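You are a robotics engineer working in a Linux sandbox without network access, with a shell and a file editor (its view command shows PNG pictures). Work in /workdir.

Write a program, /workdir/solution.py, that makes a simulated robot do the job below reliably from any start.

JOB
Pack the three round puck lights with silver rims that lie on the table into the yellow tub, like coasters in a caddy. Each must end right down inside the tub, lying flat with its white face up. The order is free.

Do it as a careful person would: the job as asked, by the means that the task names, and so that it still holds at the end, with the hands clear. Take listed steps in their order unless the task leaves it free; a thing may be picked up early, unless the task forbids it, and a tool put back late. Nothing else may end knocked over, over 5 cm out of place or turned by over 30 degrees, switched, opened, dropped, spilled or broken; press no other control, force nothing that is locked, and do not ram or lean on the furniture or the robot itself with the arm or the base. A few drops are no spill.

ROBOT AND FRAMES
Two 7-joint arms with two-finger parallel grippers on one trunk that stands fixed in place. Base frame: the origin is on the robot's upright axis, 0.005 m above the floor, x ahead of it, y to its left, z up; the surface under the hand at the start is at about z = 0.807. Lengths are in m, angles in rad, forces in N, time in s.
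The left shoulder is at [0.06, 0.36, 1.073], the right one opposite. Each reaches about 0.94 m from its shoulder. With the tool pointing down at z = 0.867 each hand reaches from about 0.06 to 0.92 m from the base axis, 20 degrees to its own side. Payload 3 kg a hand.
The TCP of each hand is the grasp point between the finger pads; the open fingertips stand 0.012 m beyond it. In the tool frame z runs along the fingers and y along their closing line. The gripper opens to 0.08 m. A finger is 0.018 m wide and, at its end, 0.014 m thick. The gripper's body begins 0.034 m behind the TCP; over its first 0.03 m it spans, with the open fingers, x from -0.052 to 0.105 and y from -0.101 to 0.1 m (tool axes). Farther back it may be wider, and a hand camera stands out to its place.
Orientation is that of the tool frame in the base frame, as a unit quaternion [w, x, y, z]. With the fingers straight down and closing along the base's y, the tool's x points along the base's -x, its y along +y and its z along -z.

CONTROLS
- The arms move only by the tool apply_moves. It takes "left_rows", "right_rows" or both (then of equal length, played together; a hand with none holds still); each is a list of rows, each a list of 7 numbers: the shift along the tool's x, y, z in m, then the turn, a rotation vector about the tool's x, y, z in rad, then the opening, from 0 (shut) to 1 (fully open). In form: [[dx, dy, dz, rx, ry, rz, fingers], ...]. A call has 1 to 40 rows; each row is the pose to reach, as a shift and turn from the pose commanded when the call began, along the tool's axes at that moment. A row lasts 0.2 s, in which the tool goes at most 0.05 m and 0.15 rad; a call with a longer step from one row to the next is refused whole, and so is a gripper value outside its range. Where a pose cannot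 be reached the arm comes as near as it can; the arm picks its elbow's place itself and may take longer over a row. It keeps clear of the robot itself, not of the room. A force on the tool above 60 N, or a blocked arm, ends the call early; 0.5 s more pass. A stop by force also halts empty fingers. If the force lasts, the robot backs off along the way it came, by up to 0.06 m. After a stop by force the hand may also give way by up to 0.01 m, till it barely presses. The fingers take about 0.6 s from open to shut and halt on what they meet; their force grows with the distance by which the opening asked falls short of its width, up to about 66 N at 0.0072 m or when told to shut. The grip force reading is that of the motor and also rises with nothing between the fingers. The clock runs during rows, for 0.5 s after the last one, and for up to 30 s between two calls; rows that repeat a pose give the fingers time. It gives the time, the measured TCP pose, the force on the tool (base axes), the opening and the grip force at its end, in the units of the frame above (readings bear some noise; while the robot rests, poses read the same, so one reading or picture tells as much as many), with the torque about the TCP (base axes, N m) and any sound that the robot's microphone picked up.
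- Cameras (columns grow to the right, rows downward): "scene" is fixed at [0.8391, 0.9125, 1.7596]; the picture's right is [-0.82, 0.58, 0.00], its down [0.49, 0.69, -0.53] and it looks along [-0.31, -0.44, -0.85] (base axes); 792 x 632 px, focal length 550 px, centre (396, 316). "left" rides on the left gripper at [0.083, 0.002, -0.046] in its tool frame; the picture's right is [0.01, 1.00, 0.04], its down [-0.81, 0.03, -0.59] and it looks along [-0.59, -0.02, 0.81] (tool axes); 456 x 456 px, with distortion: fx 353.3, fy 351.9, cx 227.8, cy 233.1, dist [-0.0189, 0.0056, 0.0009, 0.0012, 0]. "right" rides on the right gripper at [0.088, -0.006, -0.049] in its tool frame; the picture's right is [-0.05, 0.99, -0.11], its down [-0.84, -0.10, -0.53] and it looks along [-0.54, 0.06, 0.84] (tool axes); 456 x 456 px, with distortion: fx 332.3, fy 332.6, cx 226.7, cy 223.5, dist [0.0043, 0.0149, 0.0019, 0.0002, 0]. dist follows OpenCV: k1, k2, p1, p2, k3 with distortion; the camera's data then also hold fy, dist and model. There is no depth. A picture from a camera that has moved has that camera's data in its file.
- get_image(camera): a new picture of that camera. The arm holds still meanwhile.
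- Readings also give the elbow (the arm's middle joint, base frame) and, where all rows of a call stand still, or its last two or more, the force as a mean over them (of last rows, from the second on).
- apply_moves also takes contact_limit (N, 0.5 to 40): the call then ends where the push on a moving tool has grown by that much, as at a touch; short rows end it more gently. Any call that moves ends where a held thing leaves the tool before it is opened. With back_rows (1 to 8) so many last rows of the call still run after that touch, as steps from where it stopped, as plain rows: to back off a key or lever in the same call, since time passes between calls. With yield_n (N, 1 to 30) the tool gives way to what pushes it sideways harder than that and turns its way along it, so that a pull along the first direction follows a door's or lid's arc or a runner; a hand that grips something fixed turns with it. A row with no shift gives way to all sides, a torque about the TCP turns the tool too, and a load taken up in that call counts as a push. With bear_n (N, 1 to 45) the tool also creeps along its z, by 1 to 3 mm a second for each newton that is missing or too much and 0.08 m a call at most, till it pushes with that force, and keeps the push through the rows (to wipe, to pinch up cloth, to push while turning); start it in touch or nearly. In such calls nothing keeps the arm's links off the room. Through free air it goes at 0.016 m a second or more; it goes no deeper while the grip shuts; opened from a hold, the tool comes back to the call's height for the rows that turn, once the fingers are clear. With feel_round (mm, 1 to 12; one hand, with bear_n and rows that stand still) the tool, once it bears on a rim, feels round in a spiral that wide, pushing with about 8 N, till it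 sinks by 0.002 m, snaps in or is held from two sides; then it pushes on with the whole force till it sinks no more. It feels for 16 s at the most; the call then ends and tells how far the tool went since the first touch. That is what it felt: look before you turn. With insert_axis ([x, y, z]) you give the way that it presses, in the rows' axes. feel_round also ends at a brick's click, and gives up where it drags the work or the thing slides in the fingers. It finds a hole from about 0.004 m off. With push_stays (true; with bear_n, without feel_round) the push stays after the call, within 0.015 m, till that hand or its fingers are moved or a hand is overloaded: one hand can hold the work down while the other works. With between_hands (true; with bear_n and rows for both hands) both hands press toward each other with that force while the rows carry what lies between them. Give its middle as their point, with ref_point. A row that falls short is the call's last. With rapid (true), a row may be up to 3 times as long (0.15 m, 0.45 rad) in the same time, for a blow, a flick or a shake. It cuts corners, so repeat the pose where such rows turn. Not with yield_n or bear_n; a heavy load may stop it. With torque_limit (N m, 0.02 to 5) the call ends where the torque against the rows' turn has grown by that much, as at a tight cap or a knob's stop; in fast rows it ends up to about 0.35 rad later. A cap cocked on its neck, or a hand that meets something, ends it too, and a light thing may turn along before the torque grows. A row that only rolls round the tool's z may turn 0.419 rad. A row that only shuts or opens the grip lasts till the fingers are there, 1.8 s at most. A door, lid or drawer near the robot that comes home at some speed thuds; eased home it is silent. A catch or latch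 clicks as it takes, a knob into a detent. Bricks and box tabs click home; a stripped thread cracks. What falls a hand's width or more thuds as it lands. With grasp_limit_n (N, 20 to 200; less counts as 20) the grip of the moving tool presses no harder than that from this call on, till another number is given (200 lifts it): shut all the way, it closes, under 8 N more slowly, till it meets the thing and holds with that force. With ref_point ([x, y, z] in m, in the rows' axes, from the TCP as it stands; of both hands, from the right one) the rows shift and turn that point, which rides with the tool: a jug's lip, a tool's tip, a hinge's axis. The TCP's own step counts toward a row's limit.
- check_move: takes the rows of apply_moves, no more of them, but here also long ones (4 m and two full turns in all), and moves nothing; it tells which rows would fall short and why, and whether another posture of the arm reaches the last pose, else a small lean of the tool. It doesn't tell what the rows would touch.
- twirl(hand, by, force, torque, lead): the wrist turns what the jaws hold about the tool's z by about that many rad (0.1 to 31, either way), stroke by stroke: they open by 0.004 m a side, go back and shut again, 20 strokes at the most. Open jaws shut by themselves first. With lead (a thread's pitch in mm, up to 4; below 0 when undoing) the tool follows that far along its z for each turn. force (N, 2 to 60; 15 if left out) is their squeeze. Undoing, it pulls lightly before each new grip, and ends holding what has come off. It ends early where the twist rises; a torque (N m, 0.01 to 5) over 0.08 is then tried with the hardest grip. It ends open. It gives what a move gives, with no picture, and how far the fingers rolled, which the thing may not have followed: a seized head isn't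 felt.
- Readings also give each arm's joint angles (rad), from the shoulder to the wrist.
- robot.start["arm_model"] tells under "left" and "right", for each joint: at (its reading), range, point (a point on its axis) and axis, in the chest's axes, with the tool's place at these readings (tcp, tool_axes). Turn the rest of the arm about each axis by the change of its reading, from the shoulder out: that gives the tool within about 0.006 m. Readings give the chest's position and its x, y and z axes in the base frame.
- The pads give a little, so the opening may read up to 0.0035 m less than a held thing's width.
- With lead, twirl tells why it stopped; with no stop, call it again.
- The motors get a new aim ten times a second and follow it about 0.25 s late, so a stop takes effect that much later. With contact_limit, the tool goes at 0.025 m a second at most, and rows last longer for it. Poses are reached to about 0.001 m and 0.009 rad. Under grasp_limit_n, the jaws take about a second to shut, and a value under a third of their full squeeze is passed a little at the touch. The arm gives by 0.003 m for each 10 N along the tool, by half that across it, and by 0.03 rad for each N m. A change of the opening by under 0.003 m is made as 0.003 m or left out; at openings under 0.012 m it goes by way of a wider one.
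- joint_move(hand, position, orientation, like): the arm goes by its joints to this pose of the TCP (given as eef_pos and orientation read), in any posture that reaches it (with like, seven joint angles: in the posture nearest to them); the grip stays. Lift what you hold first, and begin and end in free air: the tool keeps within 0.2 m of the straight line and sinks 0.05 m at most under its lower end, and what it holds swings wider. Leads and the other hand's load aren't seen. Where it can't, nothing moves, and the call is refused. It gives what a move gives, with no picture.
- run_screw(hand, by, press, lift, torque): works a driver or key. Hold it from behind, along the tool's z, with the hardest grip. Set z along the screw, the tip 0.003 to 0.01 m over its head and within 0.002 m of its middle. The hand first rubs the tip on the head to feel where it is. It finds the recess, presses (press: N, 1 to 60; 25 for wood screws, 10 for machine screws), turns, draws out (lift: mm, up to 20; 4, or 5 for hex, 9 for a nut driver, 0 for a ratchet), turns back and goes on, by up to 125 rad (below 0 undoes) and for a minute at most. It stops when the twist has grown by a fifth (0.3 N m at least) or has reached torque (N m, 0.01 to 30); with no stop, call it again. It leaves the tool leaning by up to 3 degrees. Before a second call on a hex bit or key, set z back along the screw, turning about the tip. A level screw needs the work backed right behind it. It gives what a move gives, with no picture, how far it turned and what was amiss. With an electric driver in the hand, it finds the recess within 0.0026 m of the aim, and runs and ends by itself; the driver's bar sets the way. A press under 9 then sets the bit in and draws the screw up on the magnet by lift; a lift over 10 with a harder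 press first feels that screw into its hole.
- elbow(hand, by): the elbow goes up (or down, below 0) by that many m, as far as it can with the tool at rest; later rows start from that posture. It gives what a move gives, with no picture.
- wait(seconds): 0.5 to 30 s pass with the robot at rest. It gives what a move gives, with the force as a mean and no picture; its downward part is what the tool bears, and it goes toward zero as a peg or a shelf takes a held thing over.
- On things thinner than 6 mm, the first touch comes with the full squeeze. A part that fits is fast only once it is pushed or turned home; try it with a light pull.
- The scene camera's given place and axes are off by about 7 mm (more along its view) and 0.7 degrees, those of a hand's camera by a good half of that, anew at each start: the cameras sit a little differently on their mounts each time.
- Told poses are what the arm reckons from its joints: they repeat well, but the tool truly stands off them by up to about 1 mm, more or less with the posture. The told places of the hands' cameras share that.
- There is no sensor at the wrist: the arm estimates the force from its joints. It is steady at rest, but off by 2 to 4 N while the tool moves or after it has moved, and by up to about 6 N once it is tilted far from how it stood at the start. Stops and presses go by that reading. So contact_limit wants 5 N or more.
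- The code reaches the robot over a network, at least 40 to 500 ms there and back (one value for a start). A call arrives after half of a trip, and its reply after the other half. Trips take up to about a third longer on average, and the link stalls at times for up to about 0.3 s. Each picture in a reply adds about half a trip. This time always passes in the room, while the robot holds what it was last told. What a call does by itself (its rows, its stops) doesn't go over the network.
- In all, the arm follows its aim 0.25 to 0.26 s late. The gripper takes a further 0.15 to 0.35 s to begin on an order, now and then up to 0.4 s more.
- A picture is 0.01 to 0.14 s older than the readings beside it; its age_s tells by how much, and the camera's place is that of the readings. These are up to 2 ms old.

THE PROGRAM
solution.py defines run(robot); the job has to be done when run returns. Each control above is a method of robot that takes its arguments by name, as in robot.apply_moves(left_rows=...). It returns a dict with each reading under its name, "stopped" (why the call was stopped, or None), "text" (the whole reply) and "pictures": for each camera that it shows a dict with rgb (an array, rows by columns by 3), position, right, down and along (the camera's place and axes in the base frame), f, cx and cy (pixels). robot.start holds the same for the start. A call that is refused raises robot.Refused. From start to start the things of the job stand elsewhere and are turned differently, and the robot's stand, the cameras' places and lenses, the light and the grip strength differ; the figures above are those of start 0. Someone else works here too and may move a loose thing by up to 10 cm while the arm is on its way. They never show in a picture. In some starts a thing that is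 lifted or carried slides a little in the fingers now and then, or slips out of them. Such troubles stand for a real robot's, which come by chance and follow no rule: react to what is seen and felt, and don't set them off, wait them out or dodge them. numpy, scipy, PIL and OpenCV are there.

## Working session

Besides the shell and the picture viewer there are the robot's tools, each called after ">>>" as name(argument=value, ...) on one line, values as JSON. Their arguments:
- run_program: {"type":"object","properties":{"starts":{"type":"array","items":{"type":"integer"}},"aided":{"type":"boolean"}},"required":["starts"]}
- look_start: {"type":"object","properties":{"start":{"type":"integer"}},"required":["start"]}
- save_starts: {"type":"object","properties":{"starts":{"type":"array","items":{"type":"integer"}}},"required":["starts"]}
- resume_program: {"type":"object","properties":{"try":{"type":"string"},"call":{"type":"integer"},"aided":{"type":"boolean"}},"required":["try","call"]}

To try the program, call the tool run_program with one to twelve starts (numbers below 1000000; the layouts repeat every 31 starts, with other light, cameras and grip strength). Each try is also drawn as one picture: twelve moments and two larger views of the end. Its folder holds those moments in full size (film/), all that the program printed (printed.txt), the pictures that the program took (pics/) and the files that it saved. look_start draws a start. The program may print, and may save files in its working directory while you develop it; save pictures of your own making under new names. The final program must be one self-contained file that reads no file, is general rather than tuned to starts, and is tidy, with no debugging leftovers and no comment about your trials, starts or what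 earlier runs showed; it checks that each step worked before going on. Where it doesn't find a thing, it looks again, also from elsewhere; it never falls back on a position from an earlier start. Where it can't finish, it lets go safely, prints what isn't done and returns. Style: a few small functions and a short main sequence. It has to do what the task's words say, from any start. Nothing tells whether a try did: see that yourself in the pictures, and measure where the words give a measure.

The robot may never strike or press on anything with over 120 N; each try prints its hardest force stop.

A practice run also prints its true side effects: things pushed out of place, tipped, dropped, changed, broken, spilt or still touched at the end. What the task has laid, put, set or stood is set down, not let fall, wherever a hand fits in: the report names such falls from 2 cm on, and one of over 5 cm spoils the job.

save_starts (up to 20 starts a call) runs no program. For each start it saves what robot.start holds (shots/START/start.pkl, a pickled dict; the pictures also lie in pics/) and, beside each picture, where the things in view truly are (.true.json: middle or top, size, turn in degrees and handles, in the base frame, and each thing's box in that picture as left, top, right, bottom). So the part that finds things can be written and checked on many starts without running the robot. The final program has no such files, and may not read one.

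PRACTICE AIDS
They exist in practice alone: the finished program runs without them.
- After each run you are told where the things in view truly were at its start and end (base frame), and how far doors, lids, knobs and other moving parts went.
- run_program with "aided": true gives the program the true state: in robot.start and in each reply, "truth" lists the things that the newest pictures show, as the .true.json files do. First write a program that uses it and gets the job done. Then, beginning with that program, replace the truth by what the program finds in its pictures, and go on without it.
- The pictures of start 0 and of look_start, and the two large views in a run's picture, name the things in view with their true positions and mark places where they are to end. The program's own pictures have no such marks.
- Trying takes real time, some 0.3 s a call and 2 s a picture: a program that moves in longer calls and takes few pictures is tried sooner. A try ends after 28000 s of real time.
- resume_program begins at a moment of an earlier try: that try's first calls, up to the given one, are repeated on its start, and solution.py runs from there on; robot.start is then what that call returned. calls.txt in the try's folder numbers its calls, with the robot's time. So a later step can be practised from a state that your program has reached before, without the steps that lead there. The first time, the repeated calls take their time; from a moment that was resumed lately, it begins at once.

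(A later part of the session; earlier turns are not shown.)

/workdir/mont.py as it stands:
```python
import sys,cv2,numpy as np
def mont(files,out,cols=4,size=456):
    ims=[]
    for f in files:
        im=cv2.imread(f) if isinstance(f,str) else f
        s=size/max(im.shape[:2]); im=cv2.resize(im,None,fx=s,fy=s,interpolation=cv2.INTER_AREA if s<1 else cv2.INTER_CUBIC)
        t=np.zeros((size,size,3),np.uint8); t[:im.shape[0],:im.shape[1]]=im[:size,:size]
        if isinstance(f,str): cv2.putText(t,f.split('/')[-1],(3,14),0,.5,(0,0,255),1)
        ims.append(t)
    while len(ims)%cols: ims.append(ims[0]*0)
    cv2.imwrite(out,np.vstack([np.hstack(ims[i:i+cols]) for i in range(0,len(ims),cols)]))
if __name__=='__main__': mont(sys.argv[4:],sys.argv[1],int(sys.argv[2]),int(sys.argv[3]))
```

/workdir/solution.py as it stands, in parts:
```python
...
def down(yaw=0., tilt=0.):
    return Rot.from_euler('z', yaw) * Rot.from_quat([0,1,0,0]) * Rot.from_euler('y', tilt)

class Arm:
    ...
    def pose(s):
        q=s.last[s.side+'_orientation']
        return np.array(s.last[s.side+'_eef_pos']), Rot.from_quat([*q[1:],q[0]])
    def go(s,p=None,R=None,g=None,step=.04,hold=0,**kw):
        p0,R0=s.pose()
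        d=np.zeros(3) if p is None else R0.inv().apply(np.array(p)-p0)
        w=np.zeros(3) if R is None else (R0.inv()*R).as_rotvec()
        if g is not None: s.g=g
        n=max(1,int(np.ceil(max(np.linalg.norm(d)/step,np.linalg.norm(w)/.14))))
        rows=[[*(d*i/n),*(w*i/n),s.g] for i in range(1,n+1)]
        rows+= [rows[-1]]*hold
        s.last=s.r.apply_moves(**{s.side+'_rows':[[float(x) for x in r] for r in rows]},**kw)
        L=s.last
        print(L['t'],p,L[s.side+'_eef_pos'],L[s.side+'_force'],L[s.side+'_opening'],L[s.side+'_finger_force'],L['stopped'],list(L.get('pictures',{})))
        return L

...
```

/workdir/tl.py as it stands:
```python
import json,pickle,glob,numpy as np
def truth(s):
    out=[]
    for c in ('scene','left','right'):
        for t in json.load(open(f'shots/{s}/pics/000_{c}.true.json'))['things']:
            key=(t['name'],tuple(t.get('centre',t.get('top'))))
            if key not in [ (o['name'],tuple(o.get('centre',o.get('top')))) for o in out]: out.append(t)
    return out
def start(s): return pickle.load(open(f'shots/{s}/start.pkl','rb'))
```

View /workdir/v/m.png

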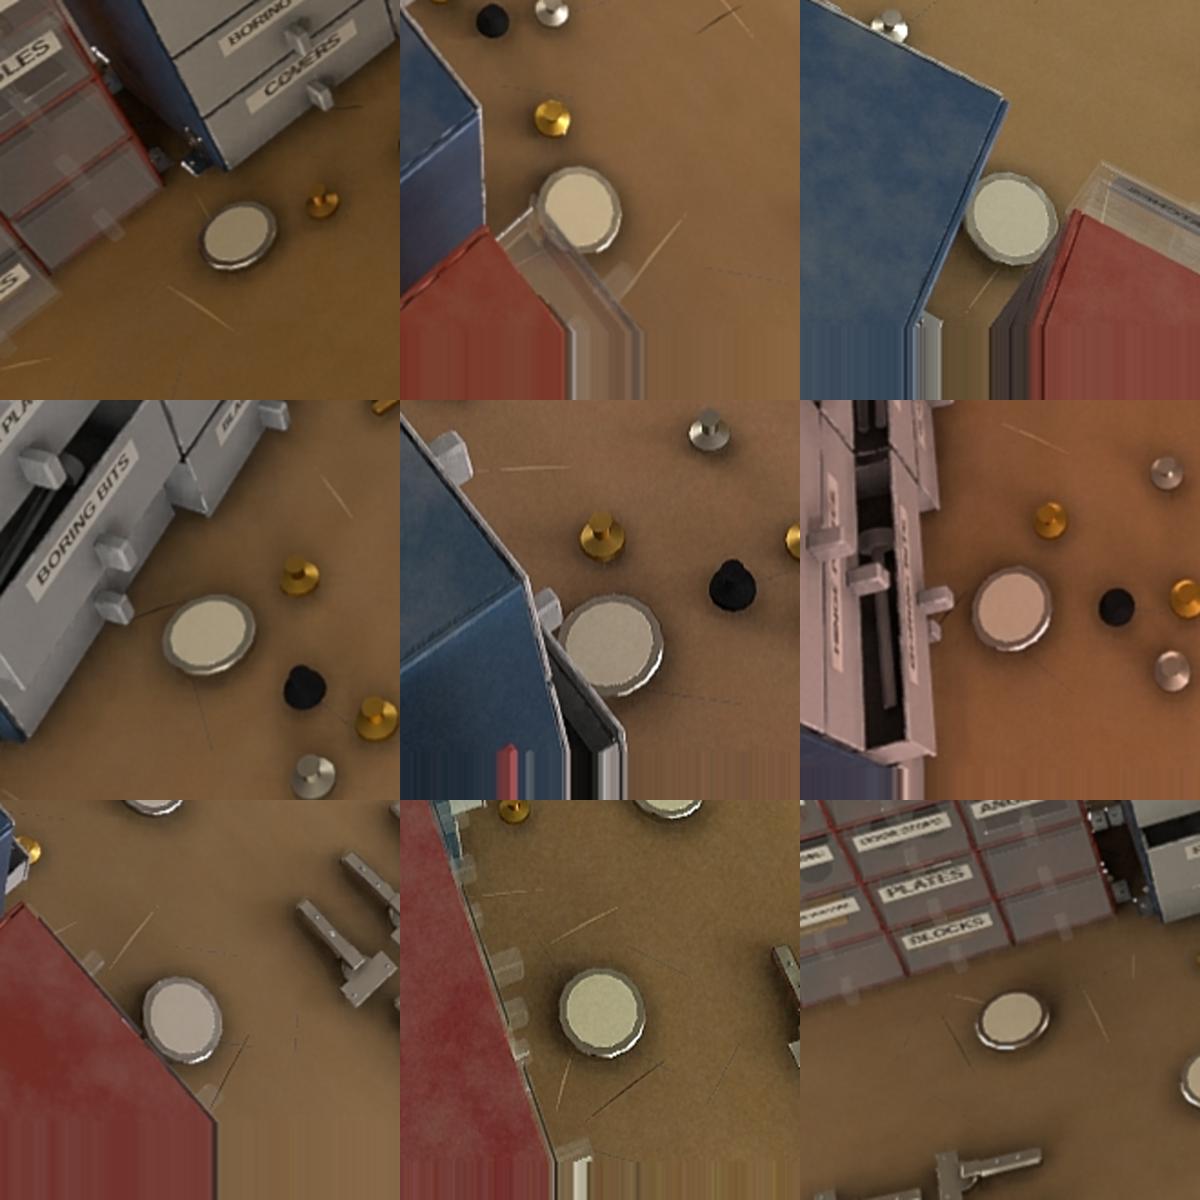

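```bash
cd /workdir; python3 - <<'E'
s=open('solution.py').read()
s=s[:s.index('def run')].replace("print(L['t'],p,","print(L['t'],None if p is None else np.round(p,4),").replace("L['stopped'],list(L.get('pictures',{})))","(L['stopped'] or '')[:60],L[s.side+'_joint angles'])")
open('explib.py','w').write(s)
s+='''
def tr(robot,cam='scene'):
    r=robot.get_image(camera=cam); print('   ',[(t['centre'],t.get('tilt')) for t in r['truth'] if t['name'] in('puck light','yellow tub')]); return r
def run(robot):
    T=robot.start['truth']
    pucks=[t for t in T if t['name']=='puck light']; tub=[t for t in T if t['name']=='yellow tub'][0]
    z0,zt=tub['foot_top_z']; tc=np.array(tub['centre'][:2])
    a=Arm(robot,'left')
    c=np.array([.36,.82])
    a.go([*c,z0+.15],down(),1)
    for g in (1,0):
      for t in (0,15,25,35,-30,-45,-55):
        if g==0 and t not in(0,-45): continue
        R=down(0,np.radians(t))
        a.go([*c,z0+.08],R,g)
        print('TILT',t,g,R.as_matrix()[:,2].round(2))
        L=a.go([*c,z0],R,step=.004,contact_limit=6)
        print('  height',L['left_eef_pos'][2]-z0, L['left_wrist_torque'])
        if t in(35,-55): robot.get_image(camera='scene')
        a.go([*c,z0+.08],R)
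    for k,(p,t) in enumerate(zip([pucks[1],pucks[2],pucks[0]],(0,-40,18))):
        c=np.array(p['centre'][:2]); R=down(0,np.radians(t))
        a.go([*a.pose()[0][:2],z0+.16])
        if k==1:
            a.go([*c,z0+.08],R,0)
            a.go([*c,z0],R,0,step=.004,contact_limit=6)
            p0=a.pose()[0]
            a.go(p0+[-.05,0,-.001],R,step=.005)
            r=tr(robot)
            a.go(p0+[-.05,0,.05],R)
            c=np.array(min([t['centre'] for t in r['truth'] if t['name']=='puck light'],key=lambda q:np.hypot(*(q[:2]-c)))[:2])
        a.go([*c,z0+.16],R,1)
        a.go([*c,z0+.05],R,1)
        a.go([*c,z0],R,1,step=.004,contact_limit=6)
        a.go(a.pose()[0]+[0,0,.0015],R)
        a.go(g=0,hold=4*k,**({'grasp_limit_n':200} if k==2 else {}))
        a.go([*c,zt+.05],R)
        tr(robot,'left')
        a.go([*tc,zt+.05],R)
        a.go([*tc,zt-.03],R,step=.003,contact_limit=6)
        tr(robot,'left')
        a.go(g=1,hold=3)
        a.go([*tc,zt+.06],R)
        tr(robot,'left')
'''
open('solution.py','w').write(s)
E
```

```text
(no output)
```

>>> run_program(starts=[19], aided=true)

```text
start 19: the program ran to its end; ended at 154 s after 77 calls; force stops 0; side effects: spare pot was pushed out of place; spare pot is still touched; picture: runs/007_start19/film.png
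truly, at the start (base frame, m): puck light middle [0.349, 0.016, 0.956], turned 101.0 degrees; spare pot top [0.41, 0.409, 0.954], turned 14.0 degrees; puck light middle [0.279, 0.66, 0.956], turned -111.0 degrees; puck light middle [0.492, 0.863, 0.956], turned -114.0 degrees; foam packing block middle [0.553, -0.013, 0.971]; label printer power button middle [0.75, -0.015, 1.039], slid to -0.0 (shut 0.0, open 0.002); bar pull middle [0.55, 0.212, 0.969], turned -102.0 degrees; bar pull middle [0.439, 0.225, 0.969], turned -98.0 degrees; yellow tub middle [0.41, 0.409, 0.987], turned 14.0 degrees; puck lights drawer middle [0.797, 0.273, 1.236], slid to 0.0291 (shut 0.0, open 0.155); cabinet knob middle [0.448, 0.641, 0.964], turned -33.0 degrees; label printer middle [0.843, 0.024, 1.019], turned -89.0 degrees; switches drawer middle [0.826, 0.273, 1.151], slid to 0.0 (shut 0.0, open 0.155); cabinet knob middle [0.525, 0.548, 0.964], turned -81.0 degrees; cabinet knob middle [0.566, 0.532, 0.964], turned -71.0 degrees; blue parts cabinet ninth drawer middle [0.826, 0.273, 1.066], slid to 0.0 (shut 0.0, open 0.155)
truly, at the end (base frame, m): puck light middle [0.349, 0.016, 0.956], turned 101.0 degrees; spare pot top [0.41, 0.408, 1.042], turned 12.0 degrees; puck light middle [0.403, 0.408, 1.063], turned -112.0 degrees; yellow tub middle [0.41, 0.408, 1.075], turned 12.0 degrees; cabinet knob middle [0.525, 0.548, 0.964], turned -81.0 degrees; bar pull middle [0.439, 0.225, 0.969], turned -98.0 degrees; cabinet knob middle [0.566, 0.532, 0.964], turned -71.0 degrees; foam packing block middle [0.553, -0.013, 0.971]; cabinet knob middle [0.448, 0.641, 0.964], turned -33.0 degrees; bar pull middle [0.55, 0.212, 0.969], turned -102.0 degrees; label printer power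 button middle [0.75, -0.015, 1.039], slid to -0.0 (shut 0.0, open 0.002); cabinet knob middle [0.548, 0.65, 0.964], turned -95.0 degrees; cabinet knob middle [0.492, 0.705, 0.964], turned -47.0 degrees; puck lights drawer middle [0.797, 0.273, 1.236], slid to 0.0291 (shut 0.0, open 0.155); label printer middle [0.843, 0.024, 1.019], turned -89.0 degrees; switches drawer middle [0.826, 0.273, 1.151], slid to 0.0 (shut 0.0, open 0.155)
truly, parts that move: label printer power button slides from 0 (shut) to 2 (open) mm: -0 at the start, -0 to -0 on the way, -0 at the end; puck lights drawer slides from 0 (shut) to 155 (open) mm: 29.1 at the start, 29.1 to 29.1 on the way, 29.1 at the end; switches drawer slides from 0 (shut) to 155 (open) mm: 0 at the start, 0 to 0 on the way, 0 at the end; blue parts cabinet ninth drawer slides from 0 (shut) to 155 (open) mm: 0 at the start, 0 to 0 on the way, 0 at the end; sixteenth concealed hinge arm turns from 0 (shut) to 95 (open) degrees: -0 at the start, -0 to -0 on the way, -0 at the end; twelfth concealed hinge arm turns from 0 (shut) to 95 (open) degrees: -0 at the start, -0 to -0 on the way, -0 at the end; eighth concealed hinge arm turns from 0 (shut) to 95 (open) degrees: -0 at the start, -0 to -0 on the way, -0 at the end; fifteenth concealed hinge arm turns from 0 (shut) to 95 (open) degrees: -0 at the start, -0 to -0 on the way, -0 at the end
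559, -0.873]
119.3 [0.41  0.409 0.995] [0.4099, 0.4094, 1.0389] [-1.7, 1.6, 2.2] 0.0732 25.2 stopped in row 15 (left hand): the force on the tool changed [-0.93, -1.285, 0.946, 3.033, 1.559, 0.948, -1.117]
    [([0.349, 0.016, 0.956], 0), ([0.411, 0.407, 0.961], 0), ([0.409, 0.409, 1.021], 0), ([0.41, 0.411, 0.987], 0)]
121.6 None [0.4098, 0.4094, 1.0391] [-0.9, 1.7, 0.8] 0.08 0.1  [-0.93, -1.285, 0.942, 3.033, 1.557, 0.949, -1.115]
122.8 [0.41  0.409 1.085] [0.4097, 0.4088, 1.0843] [0.2, 1.4, -1.3] 0.08 0.1  [-0.953, -1.346, 0.815, 2.978, 1.377, 1.023, -1.026]
    [([0.349, 0.016, 0.956], 0), ([0.411, 0.409, 0.961], 0), ([0.404, 0.412, 0.974], 0), ([0.41, 0.414, 0.987], 0)]
124.1 [0.4097 0.4088 1.109 ] [0.4099, 0.4092, 1.1089] [-1.3, 0.9, -2.6] 0.08 0.1  [-0.967, -1.353, 0.747, 2.937, 1.293, 1.059, -0.997]
126.4 [0.349 0.016 1.109] [0.3673, 0.1325, 1.1087] [-0.7, 1.6, -0.7] 0.08 0.0  [-0.822, -1.312, 0.969, 2.395, 0.939, 1.77, -0.216]
129.7 [0.349 0.016 0.999] [0.3624, 0.102, 1.0811] [1.9, -1.0, -0.7] 0.08 0.0  [0.674, -0.428, 0.007, 2.471, 0.066, 1.169, 0.656]
130.8 [0.349 0.016 0.949] [0.3628, 0.1017, 1.0801] [2.5, -0.8, -1.1] 0.08 0.1  [0.672, -0.424, 0.009, 2.47, 0.066, 1.166, 0.654]
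131.8 [0.3628 0.1017 1.0816] [0.3628, 0.1017, 1.0801] [2.6, -0.8, -1.1] 0.08 0.2  [0.672, -0.424, 0.009, 2.47, 0.066, 1.166, 0.654]
135.2 None [0.3628, 0.1017, 1.0802] [3.2, 0.3, -0.9] 0.0 17.7  [0.672, -0.424, 0.009, 2.47, 0.066, 1.166, 0.654]
136.1 [0.349 0.016 1.075] [0.3628, 0.1017, 1.0802] [3.2, 0.3, -0.9] 0.0 17.3  [0.672, -0.424, 0.009, 2.47, 0.066, 1.166, 0.654]
    [([0.349, 0.016, 0.956], 0), ([0.411, 0.409, 0.961], 0), ([0.404, 0.412, 0.974], 0), ([0.41, 0.414, 0.987], 0)]
138.8 [0.41  0.409 1.075] [0.4107, 0.4093, 1.0755] [1.0, 0.4, -0.9] 0.0 17.5  [0.375, -0.443, -0.447, 2.424, -0.188, 1.447, 0.045]
145.2 [0.41  0.409 0.995] [0.411, 0.4088, 0.9962] [1.1, -1.4, 1.0] 0.0 17.8 stopped in row 27 (left hand): the force on the tool changed [0.368, -0.337, -0.476, 2.552, -0.183, 1.216, 0.033]
    [([0.349, 0.016, 0.956], 0), ([0.411, 0.408, 0.961], 0), ([0.404, 0.411, 0.974], 0), ([0.41, 0.414, 0.987], 0)]
151.9 None [0.4105, 0.4093, 0.9964] [1.0, -1.7, -1.4] 0.0424 0.1  [0.367, -0.34, -0.476, 2.553, -0.183, 1.218, 0.031]
153.3 [0.41  0.409 1.085] [0.4097, 0.4081, 1.0842] [2.6, -0.6, -2.3] 0.0424 0.0  [0.351, -0.45, -0.419, 2.412, -0.178, 1.468, 0.049]
    [([0.349, 0.016, 0.956], 0), ([0.41, 0.405, 1.049], 0), ([0.403, 0.408, 1.063], 0), ([0.41, 0.408, 1.075], 0)]
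```

```bash
cd /workdir; cat $(ls -d runs/*_start19|tail -1)/printed.txt | sed 's/stopped in row/S/; s/(left hand): the force on the tool//' | cut -c1-170
```

```text
3.2 [0.36  0.82  1.099] [0.361, 0.8196, 1.0987] [0.2, -0.9, 0.4] 0.08 0.2  [-0.449, -0.017, -0.539, 2.014, -0.01, 1.143, -0.984]
5.1 [0.36  0.82  1.029] [0.3588, 0.8203, 1.0293] [0.3, -0.8, -0.2] 0.08 0.1  [-0.457, 0.054, -0.545, 2.122, 0.035, 0.972, -1.019]
TILT 0 1 [ 0.  0. -1.]
9.9 [0.36  0.82  0.949] [0.3594, 0.8203, 0.9615] [2.0, 0.1, 1.1] 0.08 0.1 S 20  changed [-0.473, 0.166, -0.529, 2.19, 0.113, 0.813, -1.075]
  height 0.012500000000000067 [-0.04, 0.29, -0.02]
11.0 [0.36  0.82  1.029] [0.3601, 0.8193, 1.0288] [1.3, -0.7, -2.2] 0.08 0.2  [-0.457, 0.054, -0.539, 2.124, 0.033, 0.97, -1.016]
12.3 [0.36  0.82  1.029] [0.3602, 0.8207, 1.0293] [0.8, 0.3, -1.0] 0.08 0.0  [-0.422, 0.154, -0.529, 1.988, -0.145, 1.18, -0.88]
TILT 15 1 [-0.26  0.   -0.97]
16.9 [0.36  0.82  0.949] [0.3603, 0.8203, 0.9632] [1.8, 0.2, 1.7] 0.08 0.0 S 19  changed [-0.438, 0.244, -0.517, 2.061, -0.108, 1.025, -0.883]
  height 0.01419999999999999 [-0.04, 0.18, 0.04]
18.1 [0.36  0.82  1.029] [0.3596, 0.8195, 1.0294] [1.4, -0.2, -1.2] 0.08 0.0  [-0.424, 0.147, -0.525, 1.997, -0.15, 1.175, -0.885]
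19.2 [0.36  0.82  1.029] [0.3606, 0.8206, 1.0287] [0.8, -0.6, -1.2] 0.08 0.0  [-0.4, 0.232, -0.52, 1.899, -0.232, 1.316, -0.834]
TILT 25 1 [-0.42  0.   -0.91]
23.5 [0.36  0.82  0.949] [0.3598, 0.8199, 0.9642] [2.1, 0.6, -0.1] 0.08 0.0 S 18  changed [-0.414, 0.314, -0.508, 1.97, -0.213, 1.173, -0.813]
  height 0.015199999999999991 [0.05, 0.41, 0.05]
24.6 [0.36  0.82  1.029] [0.3599, 0.8196, 1.0283] [2.6, -0.3, -1.5] 0.08 0.0  [-0.401, 0.227, -0.517, 1.906, -0.236, 1.314, -0.834]
25.9 [0.36  0.82  1.029] [0.3605, 0.8209, 1.0294] [2.2, 0.2, -1.0] 0.08 0.1  [-0.375, 0.318, -0.517, 1.808, -0.314, 1.457, -0.801]
TILT 35 1 [-0.57  0.   -0.82]
30.5 [0.36  0.82  0.949] [0.3589, 0.8196, 0.9641] [2.1, -0.7, -0.8] 0.08 0.0 S 19  changed [-0.394, 0.394, -0.501, 1.88, -0.29, 1.319, -0.77]
  height 0.015100000000000002 [-0.05, 0.37, 0.13]
32.0 [0.36  0.82  1.029] [0.3607, 0.82, 1.0292] [2.7, -1.9, -0.1] 0.08 0.2  [-0.379, 0.318, -0.511, 1.808, -0.314, 1.459, -0.799]
34.6 [0.36  0.82  1.029] [0.3598, 0.8206, 1.0288] [-1.2, 0.9, -1.6] 0.08 0.1  [-0.522, -0.037, -0.555, 2.3, 0.679, 0.726, -1.559]
TILT -30 1 [ 0.5   0.   -0.87]
38.9 [0.36  0.82  0.949] [0.3605, 0.8195, 0.9642] [0.6, 0.8, -1.0] 0.08 0.2 S 18  changed [-0.525, 0.099, -0.541, 2.32, 0.895, 0.661, -1.756]
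  height 0.015199999999999991 [-0.16, 0.1, -0.02]
40.1 [0.36  0.82  1.029] [0.3594, 0.8203, 1.0286] [-0.3, 0.6, -2.0] 0.08 0.1  [-0.522, -0.035, -0.559, 2.297, 0.684, 0.738, -1.569]
41.4 [0.36  0.82  1.029] [0.3597, 0.8199, 1.029] [-0.2, 1.9, -1.0] 0.08 0.1  [-0.536, -0.026, -0.6, 2.321, 1.079, 0.805, -1.913]
TILT -45 1 [ 0.71  0.   -0.71]
45.1 [0.36  0.82  0.949] [0.3605, 0.8203, 0.9819] [-0.9, 0.6, -0.5] 0.08 0.1 S 14  changed [-0.539, 0.08, -0.597, 2.327, 1.216, 0.803, -2.053]
  height 0.03290000000000004 [-0.14, -0.14, -0.05]
46.2 [0.36  0.82  1.029] [0.3596, 0.8195, 1.0294] [-0.1, 0.8, -1.0] 0.08 0.1  [-0.532, -0.038, -0.595, 2.334, 1.082, 0.777, -1.915]
47.4 [0.36  0.82  1.029] [0.3608, 0.8194, 1.0287] [-1.8, 1.9, -0.4] 0.08 0.1  [-0.553, -0.009, -0.63, 2.339, 1.311, 0.901, -2.121]
TILT -55 1 [ 0.82  0.   -0.57]
50.0 [0.36  0.82  0.949] [0.3599, 0.8198, 0.9993] [-1.3, 2.5, -0.5] 0.08 0.1 S 9  changed  [-0.559, 0.061, -0.63, 2.34, 1.381, 0.918, -2.199]
  height 0.05030000000000001 [-0.06, -0.17, -0.18]
51.2 [0.36  0.82  1.029] [0.3596, 0.8209, 1.0289] [-2.6, 2.7, -1.7] 0.08 0.1  [-0.555, -0.007, -0.632, 2.337, 1.304, 0.902, -2.117]
53.4 [0.36  0.82  1.029] [0.3596, 0.8194, 1.0295] [2.4, -0.1, -1.6] 0.0 20.4  [-0.485, 0.052, -0.515, 2.126, 0.035, 0.97, -1.014]
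TILT 0 0 [ 0.  0. -1.]
58.0 [0.36  0.82  0.949] [0.3606, 0.8202, 0.9617] [1.8, 0.6, 1.3] 0.0 20.4 S 20  changed [-0.499, 0.166, -0.501, 2.185, 0.113, 0.819, -1.077]
  height 0.012700000000000045 [-0.2, 0.26, -0.01]
59.1 [0.36  0.82  1.029] [0.36, 0.8193, 1.0286] [0.7, 0.7, -1.7] 0.0 20.3  [-0.483, 0.054, -0.513, 2.122, 0.026, 0.974, -1.005]
61.1 [0.36  0.82  1.029] [0.3602, 0.8203, 1.0291] [-1.9, 1.0, -1.3] 0.0 20.1  [-0.534, -0.028, -0.6, 2.323, 1.084, 0.796, -1.918]
TILT -45 0 [ 0.71  0.   -0.71]
64.9 [0.36  0.82  0.949] [0.3601, 0.8202, 0.9816] [-1.8, 0.9, -0.5] 0.0 20.5 S 15  changed [-0.538, 0.079, -0.597, 2.328, 1.222, 0.796, -2.056]
  height 0.03260000000000007 [-0.09, 0.07, -0.12]
66.1 [0.36  0.82  1.029] [0.3594, 0.8196, 1.0289] [-2.6, 1.1, -1.8] 0.0 20.1  [-0.532, -0.033, -0.6, 2.33, 1.086, 0.789, -1.925]
67.5 [0.3594 0.8196 1.109 ] [0.3599, 0.8197, 1.1092] [-0.8, 0.8, -0.9] 0.0 20.5  [-0.55, -0.176, -0.576, 2.279, 0.869, 0.838, -1.686]
69.6 [0.279 0.66  1.109] [0.2783, 0.6607, 1.1101] [2.5, -0.3, -0.8] 0.0792 0.0  [-0.805, -0.583, -0.12, 2.529, -0.072, 1.192, -0.876]
70.9 [0.279 0.66  0.999] [0.2793, 0.659, 0.9977] [1.4, 1.2, -0.8] 0.0792 0.1  [-0.812, -0.447, -0.129, 2.726, -0.073, 0.862, -0.881]
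74.0 [0.279 0.66  0.949] [0.2788, 0.6597, 0.9615] [1.1, -0.9, 0.9] 0.0792 0.0 S 12  changed [-0.805, -0.368, -0.145, 2.77, -0.077, 0.74, -0.892]
74.9 [0.2788 0.6597 0.963 ] [0.2786, 0.6597, 0.9628] [1.4, -0.1, -0.6] 0.0792 0.1  [-0.806, -0.372, -0.143, 2.768, -0.075, 0.744, -0.883]
76.8 None [0.2787, 0.6597, 0.9629] [1.6, 0.0, -0.7] 0.0736 25.9  [-0.806, -0.372, -0.143, 2.768, -0.075, 0.744, -0.883]
78.1 [0.279 0.66  1.075] [0.2791, 0.6597, 1.075] [1.4, -1.1, -0.2] 0.0736 26.0  [-0.794, -0.559, -0.133, 2.601, -0.079, 1.098, -0.871]
    [([0.349, 0.016, 0.956], 0), ([0.279, 0.66, 1.069], 0), ([0.492, 0.863, 0.956], 0), ([0.41, 0.409, 0.987], 0)]
80.8 [0.41  0.409 1.075] [0.4092, 0.4085, 1.0731] [0.4, 1.0, -2.3] 0.0736 25.9  [-0.508, -0.653, 0.34, 2.646, 0.22, 1.131, -0.333]
84.7 [0.41  0.409 0.995] [0.4105, 0.4089, 1.0366] [1.0, 1.0, -0.3] 0.0736 26.0 S 15  changed [-0.497, -0.604, 0.353, 2.71, 0.23, 1.019, -0.33]
    [([0.349, 0.016, 0.956], 0), ([0.411, 0.409, 1.03], 0), ([0.492, 0.863, 0.956], 0), ([0.41, 0.409, 0.987], 0)]
86.7 None [0.4105, 0.4089, 1.0368] [0.7, 0.3, -0.1] 0.08 0.1  [-0.497, -0.604, 0.353, 2.71, 0.23, 1.021, -0.332]
87.9 [0.41  0.409 1.085] [0.4092, 0.4087, 1.0846] [1.5, 0.6, -0.6] 0.08 0.1  [-0.496, -0.661, 0.321, 2.625, 0.211, 1.161, -0.319]
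    [([0.349, 0.016, 0.956], 0), ([0.411, 0.407, 0.961], 0), ([0.492, 0.863, 0.956], 0), ([0.41, 0.411, 0.987], 0)]
89.1 [0.4092 0.4087 1.109 ] [0.4093, 0.4089, 1.1088] [2.5, 1.2, -1.4] 0.08 0.1  [-0.494, -0.677, 0.305, 2.574, 0.199, 1.227, -0.316]
93.0 [0.492 0.863 1.029] [0.4943, 0.8621, 1.0307] [-0.8, 2.1, -1.1] 0.0 18.3  [-0.649, 0.264, -0.312, 1.962, 1.023, 0.749, -1.66]
97.0 [0.492 0.863 0.949] [0.4926, 0.8628, 0.9781] [-1.1, 1.5, -0.5] 0.0 17.6 S 16  changed [-0.675, 0.346, -0.283, 1.972, 1.14, 0.712, -1.785]
99.9 [0.4426 0.8628 0.9771] [0.4428, 0.8615, 0.9781] [1.2, 0.5, 1.9] 0.0 17.8  [-0.714, 0.272, -0.311, 2.072, 1.134, 0.738, -1.852]
    [([0.349, 0.016, 0.956], 0), ([0.411, 0.407, 0.961], 0), ([0.451, 0.863, 0.956], 0)]
101.4 [0.4426 0.8628 1.0281] [0.4426, 0.8638, 1.0264] [-0.9, 1.1, -0.5] 0.0 18.4  [-0.695, 0.194, -0.335, 2.058, 1.019, 0.766, -1.724]
103.5 [0.451 0.863 1.109] [0.4511, 0.8645, 1.1084] [-2.4, 0.9, 0.3] 0.08 0.1  [-0.679, 0.106, -0.356, 1.974, 0.857, 0.873, -1.543]
105.0 [0.451 0.863 0.999] [0.4511, 0.8628, 0.9994] [-0.3, 2.3, -0.4] 0.08 0.0  [-0.7, 0.25, -0.319, 2.051, 1.089, 0.75, -1.787]
107.5 [0.451 0.863 0.949] [0.4512, 0.8628, 0.9722] [-2.9, 0.8, -2.1] 0.08 0.1 S 9  changed  [-0.703, 0.295, -0.305, 2.054, 1.138, 0.721, -1.838]
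108.5 [0.4512 0.8628 0.9737] [0.4516, 0.8621, 0.9742] [-1.9, 1.6, -1.2] 0.08 0.0  [-0.71, 0.291, -0.304, 2.054, 1.15, 0.733, -1.857]
110.6 None [0.4515, 0.8622, 0.9742] [-2.2, 1.4, -1.2] 0.0732 25.9  [-0.71, 0.291, -0.304, 2.054, 1.152, 0.733, -1.859]
112.0 [0.451 0.863 1.075] [0.4507, 0.8627, 1.0744] [0.5, 1.0, -2.2] 0.0732 25.4  [-0.682, 0.138, -0.347, 2.018, 0.93, 0.82, -1.621]
    [([0.349, 0.016, 0.956], 0), ([0.411, 0.407, 0.961], 0), ([0.45, 0.863, 1.057], 0)]
115.6 [0.41  0.409 1.075] [0.4091, 0.4088, 1.075] [-0.8, 1.7, -2.3] 0.0732 26.4  [-0.522, -1.031, 0.515, 3.035, 1.065, 0.559, -0.873]
119.3 [0.41  0.409 0.995] [0.4099, 0.4094, 1.0389] [-1.7, 1.6, 2.2] 0.0732 25.2 S 15  changed [-0.93, -1.285, 0.946, 3.033, 1.559, 0.948, -1.117]
    [([0.349, 0.016, 0.956], 0), ([0.411, 0.407, 0.961], 0), ([0.409, 0.409, 1.021], 0), ([0.41, 0.411, 0.987], 0)]
121.6 None [0.4098, 0.4094, 1.0391] [-0.9, 1.7, 0.8] 0.08 0.1  [-0.93, -1.285, 0.942, 3.033, 1.557, 0.949, -1.115]
122.8 [0.41  0.409 1.085] [0.4097, 0.4088, 1.0843] [0.2, 1.4, -1.3] 0.08 0.1  [-0.953, -1.346, 0.815, 2.978, 1.377, 1.023, -1.026]
    [([0.349, 0.016, 0.956], 0), ([0.411, 0.409, 0.961], 0), ([0.404, 0.412, 0.974], 0), ([0.41, 0.414, 0.987], 0)]
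124.1 [0.4097 0.4088 1.109 ] [0.4099, 0.4092, 1.1089] [-1.3, 0.9, -2.6] 0.08 0.1  [-0.967, -1.353, 0.747, 2.937, 1.293, 1.059, -0.997]
126.4 [0.349 0.016 1.109] [0.3673, 0.1325, 1.1087] [-0.7, 1.6, -0.7] 0.08 0.0  [-0.822, -1.312, 0.969, 2.395, 0.939, 1.77, -0.216]
129.7 [0.349 0.016 0.999] [0.3624, 0.102, 1.0811] [1.9, -1.0, -0.7] 0.08 0.0  [0.674, -0.428, 0.007, 2.471, 0.066, 1.169, 0.656]
130.8 [0.349 0.016 0.949] [0.3628, 0.1017, 1.0801] [2.5, -0.8, -1.1] 0.08 0.1  [0.672, -0.424, 0.009, 2.47, 0.066, 1.166, 0.654]
131.8 [0.3628 0.1017 1.0816] [0.3628, 0.1017, 1.0801] [2.6, -0.8, -1.1] 0.08 0.2  [0.672, -0.424, 0.009, 2.47, 0.066, 1.166, 0.654]
135.2 None [0.3628, 0.1017, 1.0802] [3.2, 0.3, -0.9] 0.0 17.7  [0.672, -0.424, 0.009, 2.47, 0.066, 1.166, 0.654]
136.1 [0.349 0.016 1.075] [0.3628, 0.1017, 1.0802] [3.2, 0.3, -0.9] 0.0 17.3  [0.672, -0.424, 0.009, 2.47, 0.066, 1.166, 0.654]
    [([0.349, 0.016, 0.956], 0), ([0.411, 0.409, 0.961], 0), ([0.404, 0.412, 0.974], 0), ([0.41, 0.414, 0.987], 0)]
138.8 [0.41  0.409 1.075] [0.4107, 0.4093, 1.0755] [1.0, 0.4, -0.9] 0.0 17.5  [0.375, -0.443, -0.447, 2.424, -0.188, 1.447, 0.045]
145.2 [0.41  0.409 0.995] [0.411, 0.4088, 0.9962] [1.1, -1.4, 1.0] 0.0 17.8 S 27  changed [0.368, -0.337, -0.476, 2.552, -0.183, 1.216, 0.033]
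    [([0.349, 0.016, 0.956], 0), ([0.411, 0.408, 0.961], 0), ([0.404, 0.411, 0.974], 0), ([0.41, 0.414, 0.987], 0)]
151.9 None [0.4105, 0.4093, 0.9964] [1.0, -1.7, -1.4] 0.0424 0.1  [0.367, -0.34, -0.476, 2.553, -0.183, 1.218, 0.031]
153.3 [0.41  0.409 1.085] [0.4097, 0.4081, 1.0842] [2.6, -0.6, -2.3] 0.0424 0.0  [0.351, -0.45, -0.419, 2.412, -0.178, 1.468, 0.049]
    [([0.349, 0.016, 0.956], 0), ([0.41, 0.405, 1.049], 0), ([0.403, 0.408, 1.063], 0), ([0.41, 0.408, 1.075], 0)]
```

```bash
cd /workdir; cat >> tl.py <<'E'
def proj(p,X):
    d=np.asarray(X,float)-p['position']; z=d@np.array(p['along'])
    return np.stack([p['cx']+p['f']*(d@np.array(p['right']))/z, p['cy']+p.get('fy',p['f'])*(d@np.array(p['down']))/z],-1)
def facts(s):
    T=truth(s); P=[t for t in T if t['name']=='puck light']
    tub=[t for k in range(s%31,91,31) for t in truth(k) if t['name']=='yellow tub']
    if not tub:
        sp=[t for k in range(s%31,91,31) for t in truth(k) if t['name']=='spare pot'][0]; d=P[0]['size'][0]; z0=P[0]['foot_top_z'][0]
        tub=[dict(centre=[*sp['top'][:2],z0+d/2],size=[d*1.43,d*1.39,d],foot_top_z=[z0,z0+d])]
    return P,tub[0],P[0]['foot_top_z'][0]
E
python3 - <<'E'
from tl import *
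import cv2
np.set_printoptions(precision=2,suppress=True,linewidth=150)
def ch(c): c=np.log(np.asarray(c,float)+8); return np.array([c[0]-c[1],c[1]-c[2],c.mean()])
TU=[];TA=[];PU=[];PT=[];D=[]
for s in range(91):
    st=start(s); P,tub,z0=facts(s)
    for c,p in st['pictures'].items():
        if 'dist' in p: D.append(p['dist']); assert p['model']=='radial'
        im=cv2.GaussianBlur(p['rgb'],(0,0),1)
        def samp(X):
            uv=proj(p,X).round().astype(int)
            if (uv<0).any() or (uv>=im.shape[1::-1]).any() or (c!='scene' and uv[:,1].max()>310): return None
            return ch(np.median(im[uv[:,1],uv[:,0]],0))
        a=np.linspace(0,6.28,40); ring=np.c_[np.cos(a),np.sin(a),0*a]
        t=samp(np.array(tub['centre'])+ring*.04+[0,0,.02]); b=samp([*tub['centre'][:2],z0]+ring*.09)
        if t is not None and b is not None: TU.append(t);TA.append(b)
        for q in P:
            t=samp(q['centre']+ring*.012+[0,0,.006]); b=samp(q['centre']+ring*.055)
            if t is not None and b is not None: PU.append(t);PT.append(b)
q=[0,2,10,50,90,98,100]
for n,v in dict(tub=TU,table=TA,tub_rel=np.array(TU)-TA,puck=PU,ptable=PT,puck_rel=np.array(PU)-PT).items(): print(n,len(v));print(np.percentile(v,q,axis=0).T)
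print(np.abs(D).max(0),len(D))
E
```

```text
tub 123
[[0.19 0.21 0.24 0.33 0.39 0.45 0.52]
 [0.41 0.72 1.04 1.46 2.05 2.34 2.45]
 [3.61 3.67 3.82 4.13 4.38 4.47 4.6 ]]
table 123
[[0.15 0.17 0.21 0.28 0.34 0.37 0.47]
 [0.09 0.28 0.36 0.46 0.59 0.65 0.68]
 [4.11 4.17 4.3  4.44 4.57 4.66 4.7 ]]
tub_rel 123
[[-0.04 -0.02  0.    0.05  0.11  0.15  0.19]
 [ 0.06  0.24  0.57  0.99  1.55  1.81  2.08]
 [-0.97 -0.85 -0.58 -0.27 -0.08  0.02  0.24]]
puck 361
[[-0.04 -0.01  0.02  0.09  0.14  0.26  0.3 ]
 [-0.02  0.05  0.11  0.18  0.25  0.33  1.48]
 [ 3.86  4.41  4.82  5.03  5.16  5.28  5.4 ]]
ptable 361
[[-0.08  0.14  0.18  0.26  0.32  0.35  0.43]
 [-0.08  0.21  0.31  0.41  0.5   0.57  0.63]
 [ 3.95  4.16  4.27  4.42  4.58  4.65  4.86]]
puck_rel 361
[[-0.25 -0.22 -0.2  -0.17 -0.14 -0.02  0.11]
 [-0.39 -0.35 -0.29 -0.22 -0.16 -0.01  0.94]
 [-0.37 -0.02  0.52  0.61  0.7   0.76  0.79]]
[0.07 0.04 0.   0.   0.  ] 182
```

```bash
cd /workdir; cat > vis.py <<'E'
import cv2
import numpy as np
from scipy import ndimage
from scipy.optimize import least_squares
from scipy.spatial.transform import Rotation


def ramp(x, low, high):
    return np.clip((x - low) / (high - low), 0, 1)


def ring(n):
    turn = np.arange(n) * 2 * np.pi / n
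    return np.c_[np.cos(turn), np.sin(turn), np.zeros(n)]


def grid(centre, half, cell):
    x, y = (np.arange(-h, h, cell) for h in np.broadcast_to(half, 2))
    return np.stack(np.broadcast_arrays(x[:, None], y[None, :], 0.0), -1) + centre


class Picture:
    def __init__(self, data, mount):
        self.told_place = np.array(data["position"], float)
        self.told_axes = Rotation.from_matrix(np.c_[data["right"], data["down"], data["along"]])
        self.mount = mount
        self.focal = np.array([data["f"], data.get("fy", data["f"])])
        self.middle = np.array([data["cx"], data["cy"]])
        rgb = np.asarray(data["rgb"], np.float32)
        lens = np.array([[self.focal[0], 0, data["cx"]], [0, self.focal[1], data["cy"]], [0, 0, 1]])
        maps = cv2.initUndistortRectifyMap(lens, np.array(data.get("dist", [0] * 5), float), None, lens, rgb.shape[1::-1], cv2.CV_32FC1)
        self.rgb = cv2.remap(rgb, *maps, cv2.INTER_LINEAR, borderMode=cv2.BORDER_REPLICATE)
        r, g, b = cv2.split(np.log(cv2.GaussianBlur(self.rgb, (0, 0), 0.8) + 8))
        self.red, self.yellow, self.light = r - g, g - b, (r + g + b) / 3

    def camera(self, mount=None):
        mount = self.mount if mount is None else mount
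        return self.told_place + self.told_axes.apply(mount[:3]), (self.told_axes * Rotation.from_rotvec(mount[3:])).as_matrix()

    def project(self, points):
        place, axes = self.camera()
        local = (points - place) @ axes
        return local[..., :2] / np.maximum(local[..., 2:], 1e-4) * self.focal + self.middle

    def sample(self, layer, points, outside=np.nan):
        u, v = np.moveaxis(self.project(points), -1, 0)
        return ndimage.map_coordinates(layer, [v, u], np.float32, order=1, cval=outside)

    def table_colour(self, near):
        spots = grid(near, 0.16, 0.004)
        tint = np.stack([self.sample(self.red, spots).ravel(), self.sample(self.yellow, spots).ravel()], -1)
        counts, reds, yellows = np.histogram2d(*tint[~np.isnan(tint[:, 0])].T, 40, [[0.1, 0.5], [0.2, 0.7]])
        i, j = ndimage.maximum_position(ndimage.gaussian_filter(counts, 2.5, mode='constant'))
        return reds[i:i + 2].mean(), yellows[j:j + 2].mean()


def find_discs(picture, mask, centre, half, radii, cell=0.002, least=.3):
    spots = grid(centre, half, cell)
    flat = picture.sample(mask, spots)
    gx, gy = (np.nan_to_num(ndimage.gaussian_filter(flat, 1.0, order=o, truncate=2.5)) for o in ((1, 0), (0, 1)))
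    size = np.hypot(gx, gy) + 1e-6
    ways = ring(32)[:, :2].astype(np.float32)
    edges = [np.minimum(size / 0.25, 1) * ramp(-(gx * x + gy * y) / size, 0.88, 0.97) for x, y in ways]
    radii = np.arange(*radii, cell / 2)
    scores = np.array([sum(np.roll(e, -np.rint(w * r / cell).astype(int), (0, 1)) for e, w in zip(edges, ways)) for r in radii]) / len(ways)
    best = scores.max(0)
    peaks = np.argwhere((best > least) & (best == ndimage.maximum_filter(best, int(0.08 / cell))))
    return sorted(((best[i, j], spots[i, j], radii[scores[:, i, j].argmax()]) for i, j in peaks), key=lambda d: -d[0])
E
python3 - <<'E'
from tl import *
from vis import *
import time
np.set_printoptions(precision=2,suppress=True,linewidth=150)
t0=time.time()
A=[];B=[];C=[];Dd=[]
for s in range(91):
    st=start(s); P,tub,z0=facts(s); p=Picture(st['pictures']['scene'],np.zeros(6))
    zg=(st['left_eef_pos'][2]+st['right_eef_pos'][2])/2-.3
    m=ramp(p.yellow,.65,1.0)
    D=find_discs(p,m,[.6,0,zg+.07],(.55,1.1),(.036,.062),.003,.2)
    top=np.array([*tub['centre'][:2],tub['foot_top_z'][1]])
    ok=[np.linalg.norm(p.project(d[1])-p.project(top))<50 for d in D]
    a=max([d[0] for d,o in zip(D,ok) if o],default=0); b=max([d[0] for d,o in zip(D,ok) if not o],default=0)
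    e=np.linalg.norm(D[0][1][:2]-top[:2])
    r,y=p.table_colour([*top[:2],z0])
    m=ramp(r+y-p.red-p.yellow,.1,.3)
    D=find_discs(p,m,[.6,0,z0+.012],(.55,1.1),(.027,.042),.003,.2)
    sc=[max([d[0] for d in D if np.linalg.norm(d[1]-q['centre'])<.04],default=0) for q in P]
    fp=[(round(float(d[0]),2),*d[1][:2].round(2).tolist()) for d in D if all(np.linalg.norm(d[1]-q['centre'])>.04 for q in P)]
    A.append(a);B.append(b);C+=sc;Dd.append(fp[0][0])
    if a<.45 or b>.3 or e>.07 or min(sc)<fp[0][0]+.1: print(s,'tub %.2f %.2f %.3f'%(a,b,e),np.array(sc),fp[:2])
for v in(A,B,C,Dd): print(np.percentile(v,[0,5,25,50,75,95,100]))
print(time.time()-t0)
E
```

```text
0 tub 0.61 0.00 0.069 [0.36 1.   0.91] [(0.51, 0.59, 0.06), (0.33, 0.67, 0.73)]
4 tub 0.60 0.23 0.064 [0.   0.89 0.9 ] [(0.93, 0.55, -0.9), (0.44, 0.65, -1.03)]
8 tub 0.66 0.00 0.023 [0.51 1.   0.77] [(0.53, 0.05, 0.68), (0.42, 0.06, 0.78)]
11 tub 0.66 0.32 0.015 [0.99 1.   0.98] [(0.43, 0.51, -0.32), (0.42, 0.49, -0.37)]
17 tub 0.58 0.00 0.074 [0.5  0.99 1.  ] [(0.49, 0.63, 0.62), (0.33, 0.53, 0.24)]
18 tub 0.64 0.00 0.022 [1. 0. 0.] [(0.99, 0.44, -0.06), (0.84, 0.29, -0.13)]
22 tub 0.61 0.00 0.030 [0. 1. 1.] [(1.0, 0.36, -0.27), (0.48, 0.47, -0.35)]
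28 tub 0.58 0.00 0.129 [1.   0.99 0.92] [(0.49, 0.16, 0.47), (0.37, 0.57, -0.0)]
31 tub 0.58 0.00 0.110 [0.43 1.   0.99] [(0.42, 0.56, 0.06), (0.32, 0.67, 0.68)]
32 tub 0.43 0.29 0.011 [1.   0.99 1.  ] [(0.51, 0.5, 0.02), (0.48, 0.35, 0.17)]
36 tub 0.58 0.32 0.077 [0.99 0.99 0.99] [(0.41, 0.76, 0.48), (0.41, 0.76, -1.0)]
37 tub 0.58 0.57 0.056 [0.91 1.   0.93] [(0.42, 0.61, 0.11), (0.34, 0.72, 0.32)]
45 tub 0.68 0.58 0.056 [0.94 0.99 1.  ] [(0.41, 0.14, 0.45), (0.34, 0.54, 0.07)]
48 tub 0.58 0.30 0.140 [0.94 0.94 0.97] [(0.41, 0.24, 0.53), (0.41, 0.27, 0.57)]
50 tub 0.68 0.00 0.037 [0.45 0.99 1.  ] [(0.57, 0.52, 0.36), (0.5, 0.15, -0.06)]
55 tub 0.59 0.00 0.072 [0.69 0.93 0.92] [(0.4, 0.45, -0.35), (0.4, 0.19, 0.51)]
59 tub 0.62 0.35 0.009 [0.87 0.9  1.  ] [(0.38, 0.61, -0.03), (0.34, 0.46, 0.64)]
65 tub 0.58 0.00 0.081 [1.   0.99 1.  ] [(0.41, 0.47, -0.31), (0.37, 0.49, 0.41)]
67 tub 0.71 0.57 0.026 [0.98 0.   0.98] [(0.96, 0.39, 0.71), (0.42, 0.16, 0.76)]
68 tub 0.71 0.57 0.045 [1.   0.98 1.  ] [(0.54, 0.11, 0.61), (0.4, 0.11, 0.53)]
75 tub 0.63 0.58 0.008 [0.97 1.   1.  ] [(0.31, 0.5, -0.02), (0.28, 0.19, 0.42)]
80 tub 0.58 0.00 0.093 [0.66 0.76 1.  ] [(0.35, 0.12, 0.63), (0.34, 0.1, -0.86)]
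85 tub 0.57 0.00 0.086 [1.   1.   0.64] [(0.37, 0.55, 0.74), (0.34, 0.53, -0.16)]
86 tub 0.61 0.33 0.015 [0.   1.   0.94] [(0.71, 0.41, -0.05), (0.4, 0.15, 0.49)]
89 tub 0.53 0.58 0.066 [0.96 0.96 0.95] [(0.33, 0.36, 0.41), (0.31, 0.22, 0.5)]
[0.43 0.56 0.59 0.62 0.67 0.77 0.85]
[0.   0.   0.   0.2  0.26 0.57 0.58]
[0.   0.65 0.96 0.99 1.   1.   1.  ]
[0.31 0.36 0.4  0.42 0.48 0.67 1.  ]
22.608569622039795
```

```bash
cd /workdir; python3 - <<'E'
from tl import *
from vis import *
from mont import mont
ims=[]
for s in (37,45,67,75,89,32):
    st=start(s); P,tub,z0=facts(s); p=Picture(st['pictures']['scene'],np.zeros(6))
    zg=(st['left_eef_pos'][2]+st['right_eef_pos'][2])/2-.3
    m=ramp(p.yellow,.65,1.0)
    D=find_discs(p,m,[.6,0,zg+.07],(.55,1.1),(.036,.062),.003,.35)
    im=p.rgb[...,::-1].astype(np.uint8).copy()
    for d in D: cv2.polylines(im,[p.project(d[1]+ring(32)*d[2]).round().astype(np.int32)],True,(255,0,255),2); print(s,d)
    ims.append(im)
mont(ims,'v/m.png',3,450)
E
```

```text
37 (np.float32(0.5806769), array([0.485  , 0.55   , 0.91625]), np.float64(0.043500000000000004))
37 (np.float32(0.5719496), array([0.443  , 0.61   , 0.91625]), np.float64(0.036))
45 (np.float32(0.67585325), array([0.224  , 0.574  , 1.03905]), np.float64(0.04800000000000001))
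45 (np.float32(0.57774395), array([0.176  , 0.622  , 1.03905]), np.float64(0.039))
67 (np.float32(0.7089116), array([0.575 , 0.181 , 0.9737]), np.float64(0.04950000000000001))
67 (np.float32(0.5739153), array([0.62  , 0.121 , 0.9737]), np.float64(0.042))
75 (np.float32(0.62789243), array([ 0.482  , -0.092  ,  0.89965]), np.float64(0.045000000000000005))
75 (np.float32(0.5823233), array([ 0.548  , -0.113  ,  0.89965]), np.float64(0.039))
89 (np.float32(0.57538307), array([ 0.707  , -0.047  ,  0.89305]), np.float64(0.036))
89 (np.float32(0.52555203), array([ 0.647  , -0.071  ,  0.89305]), np.float64(0.045000000000000005))
32 (np.float32(0.43342155), array([0.599  , 0.148  , 0.90955]), np.float64(0.042))
32 (np.float32(0.37281334), array([0.59   , 0.088  , 0.90955]), np.float64(0.036))
```

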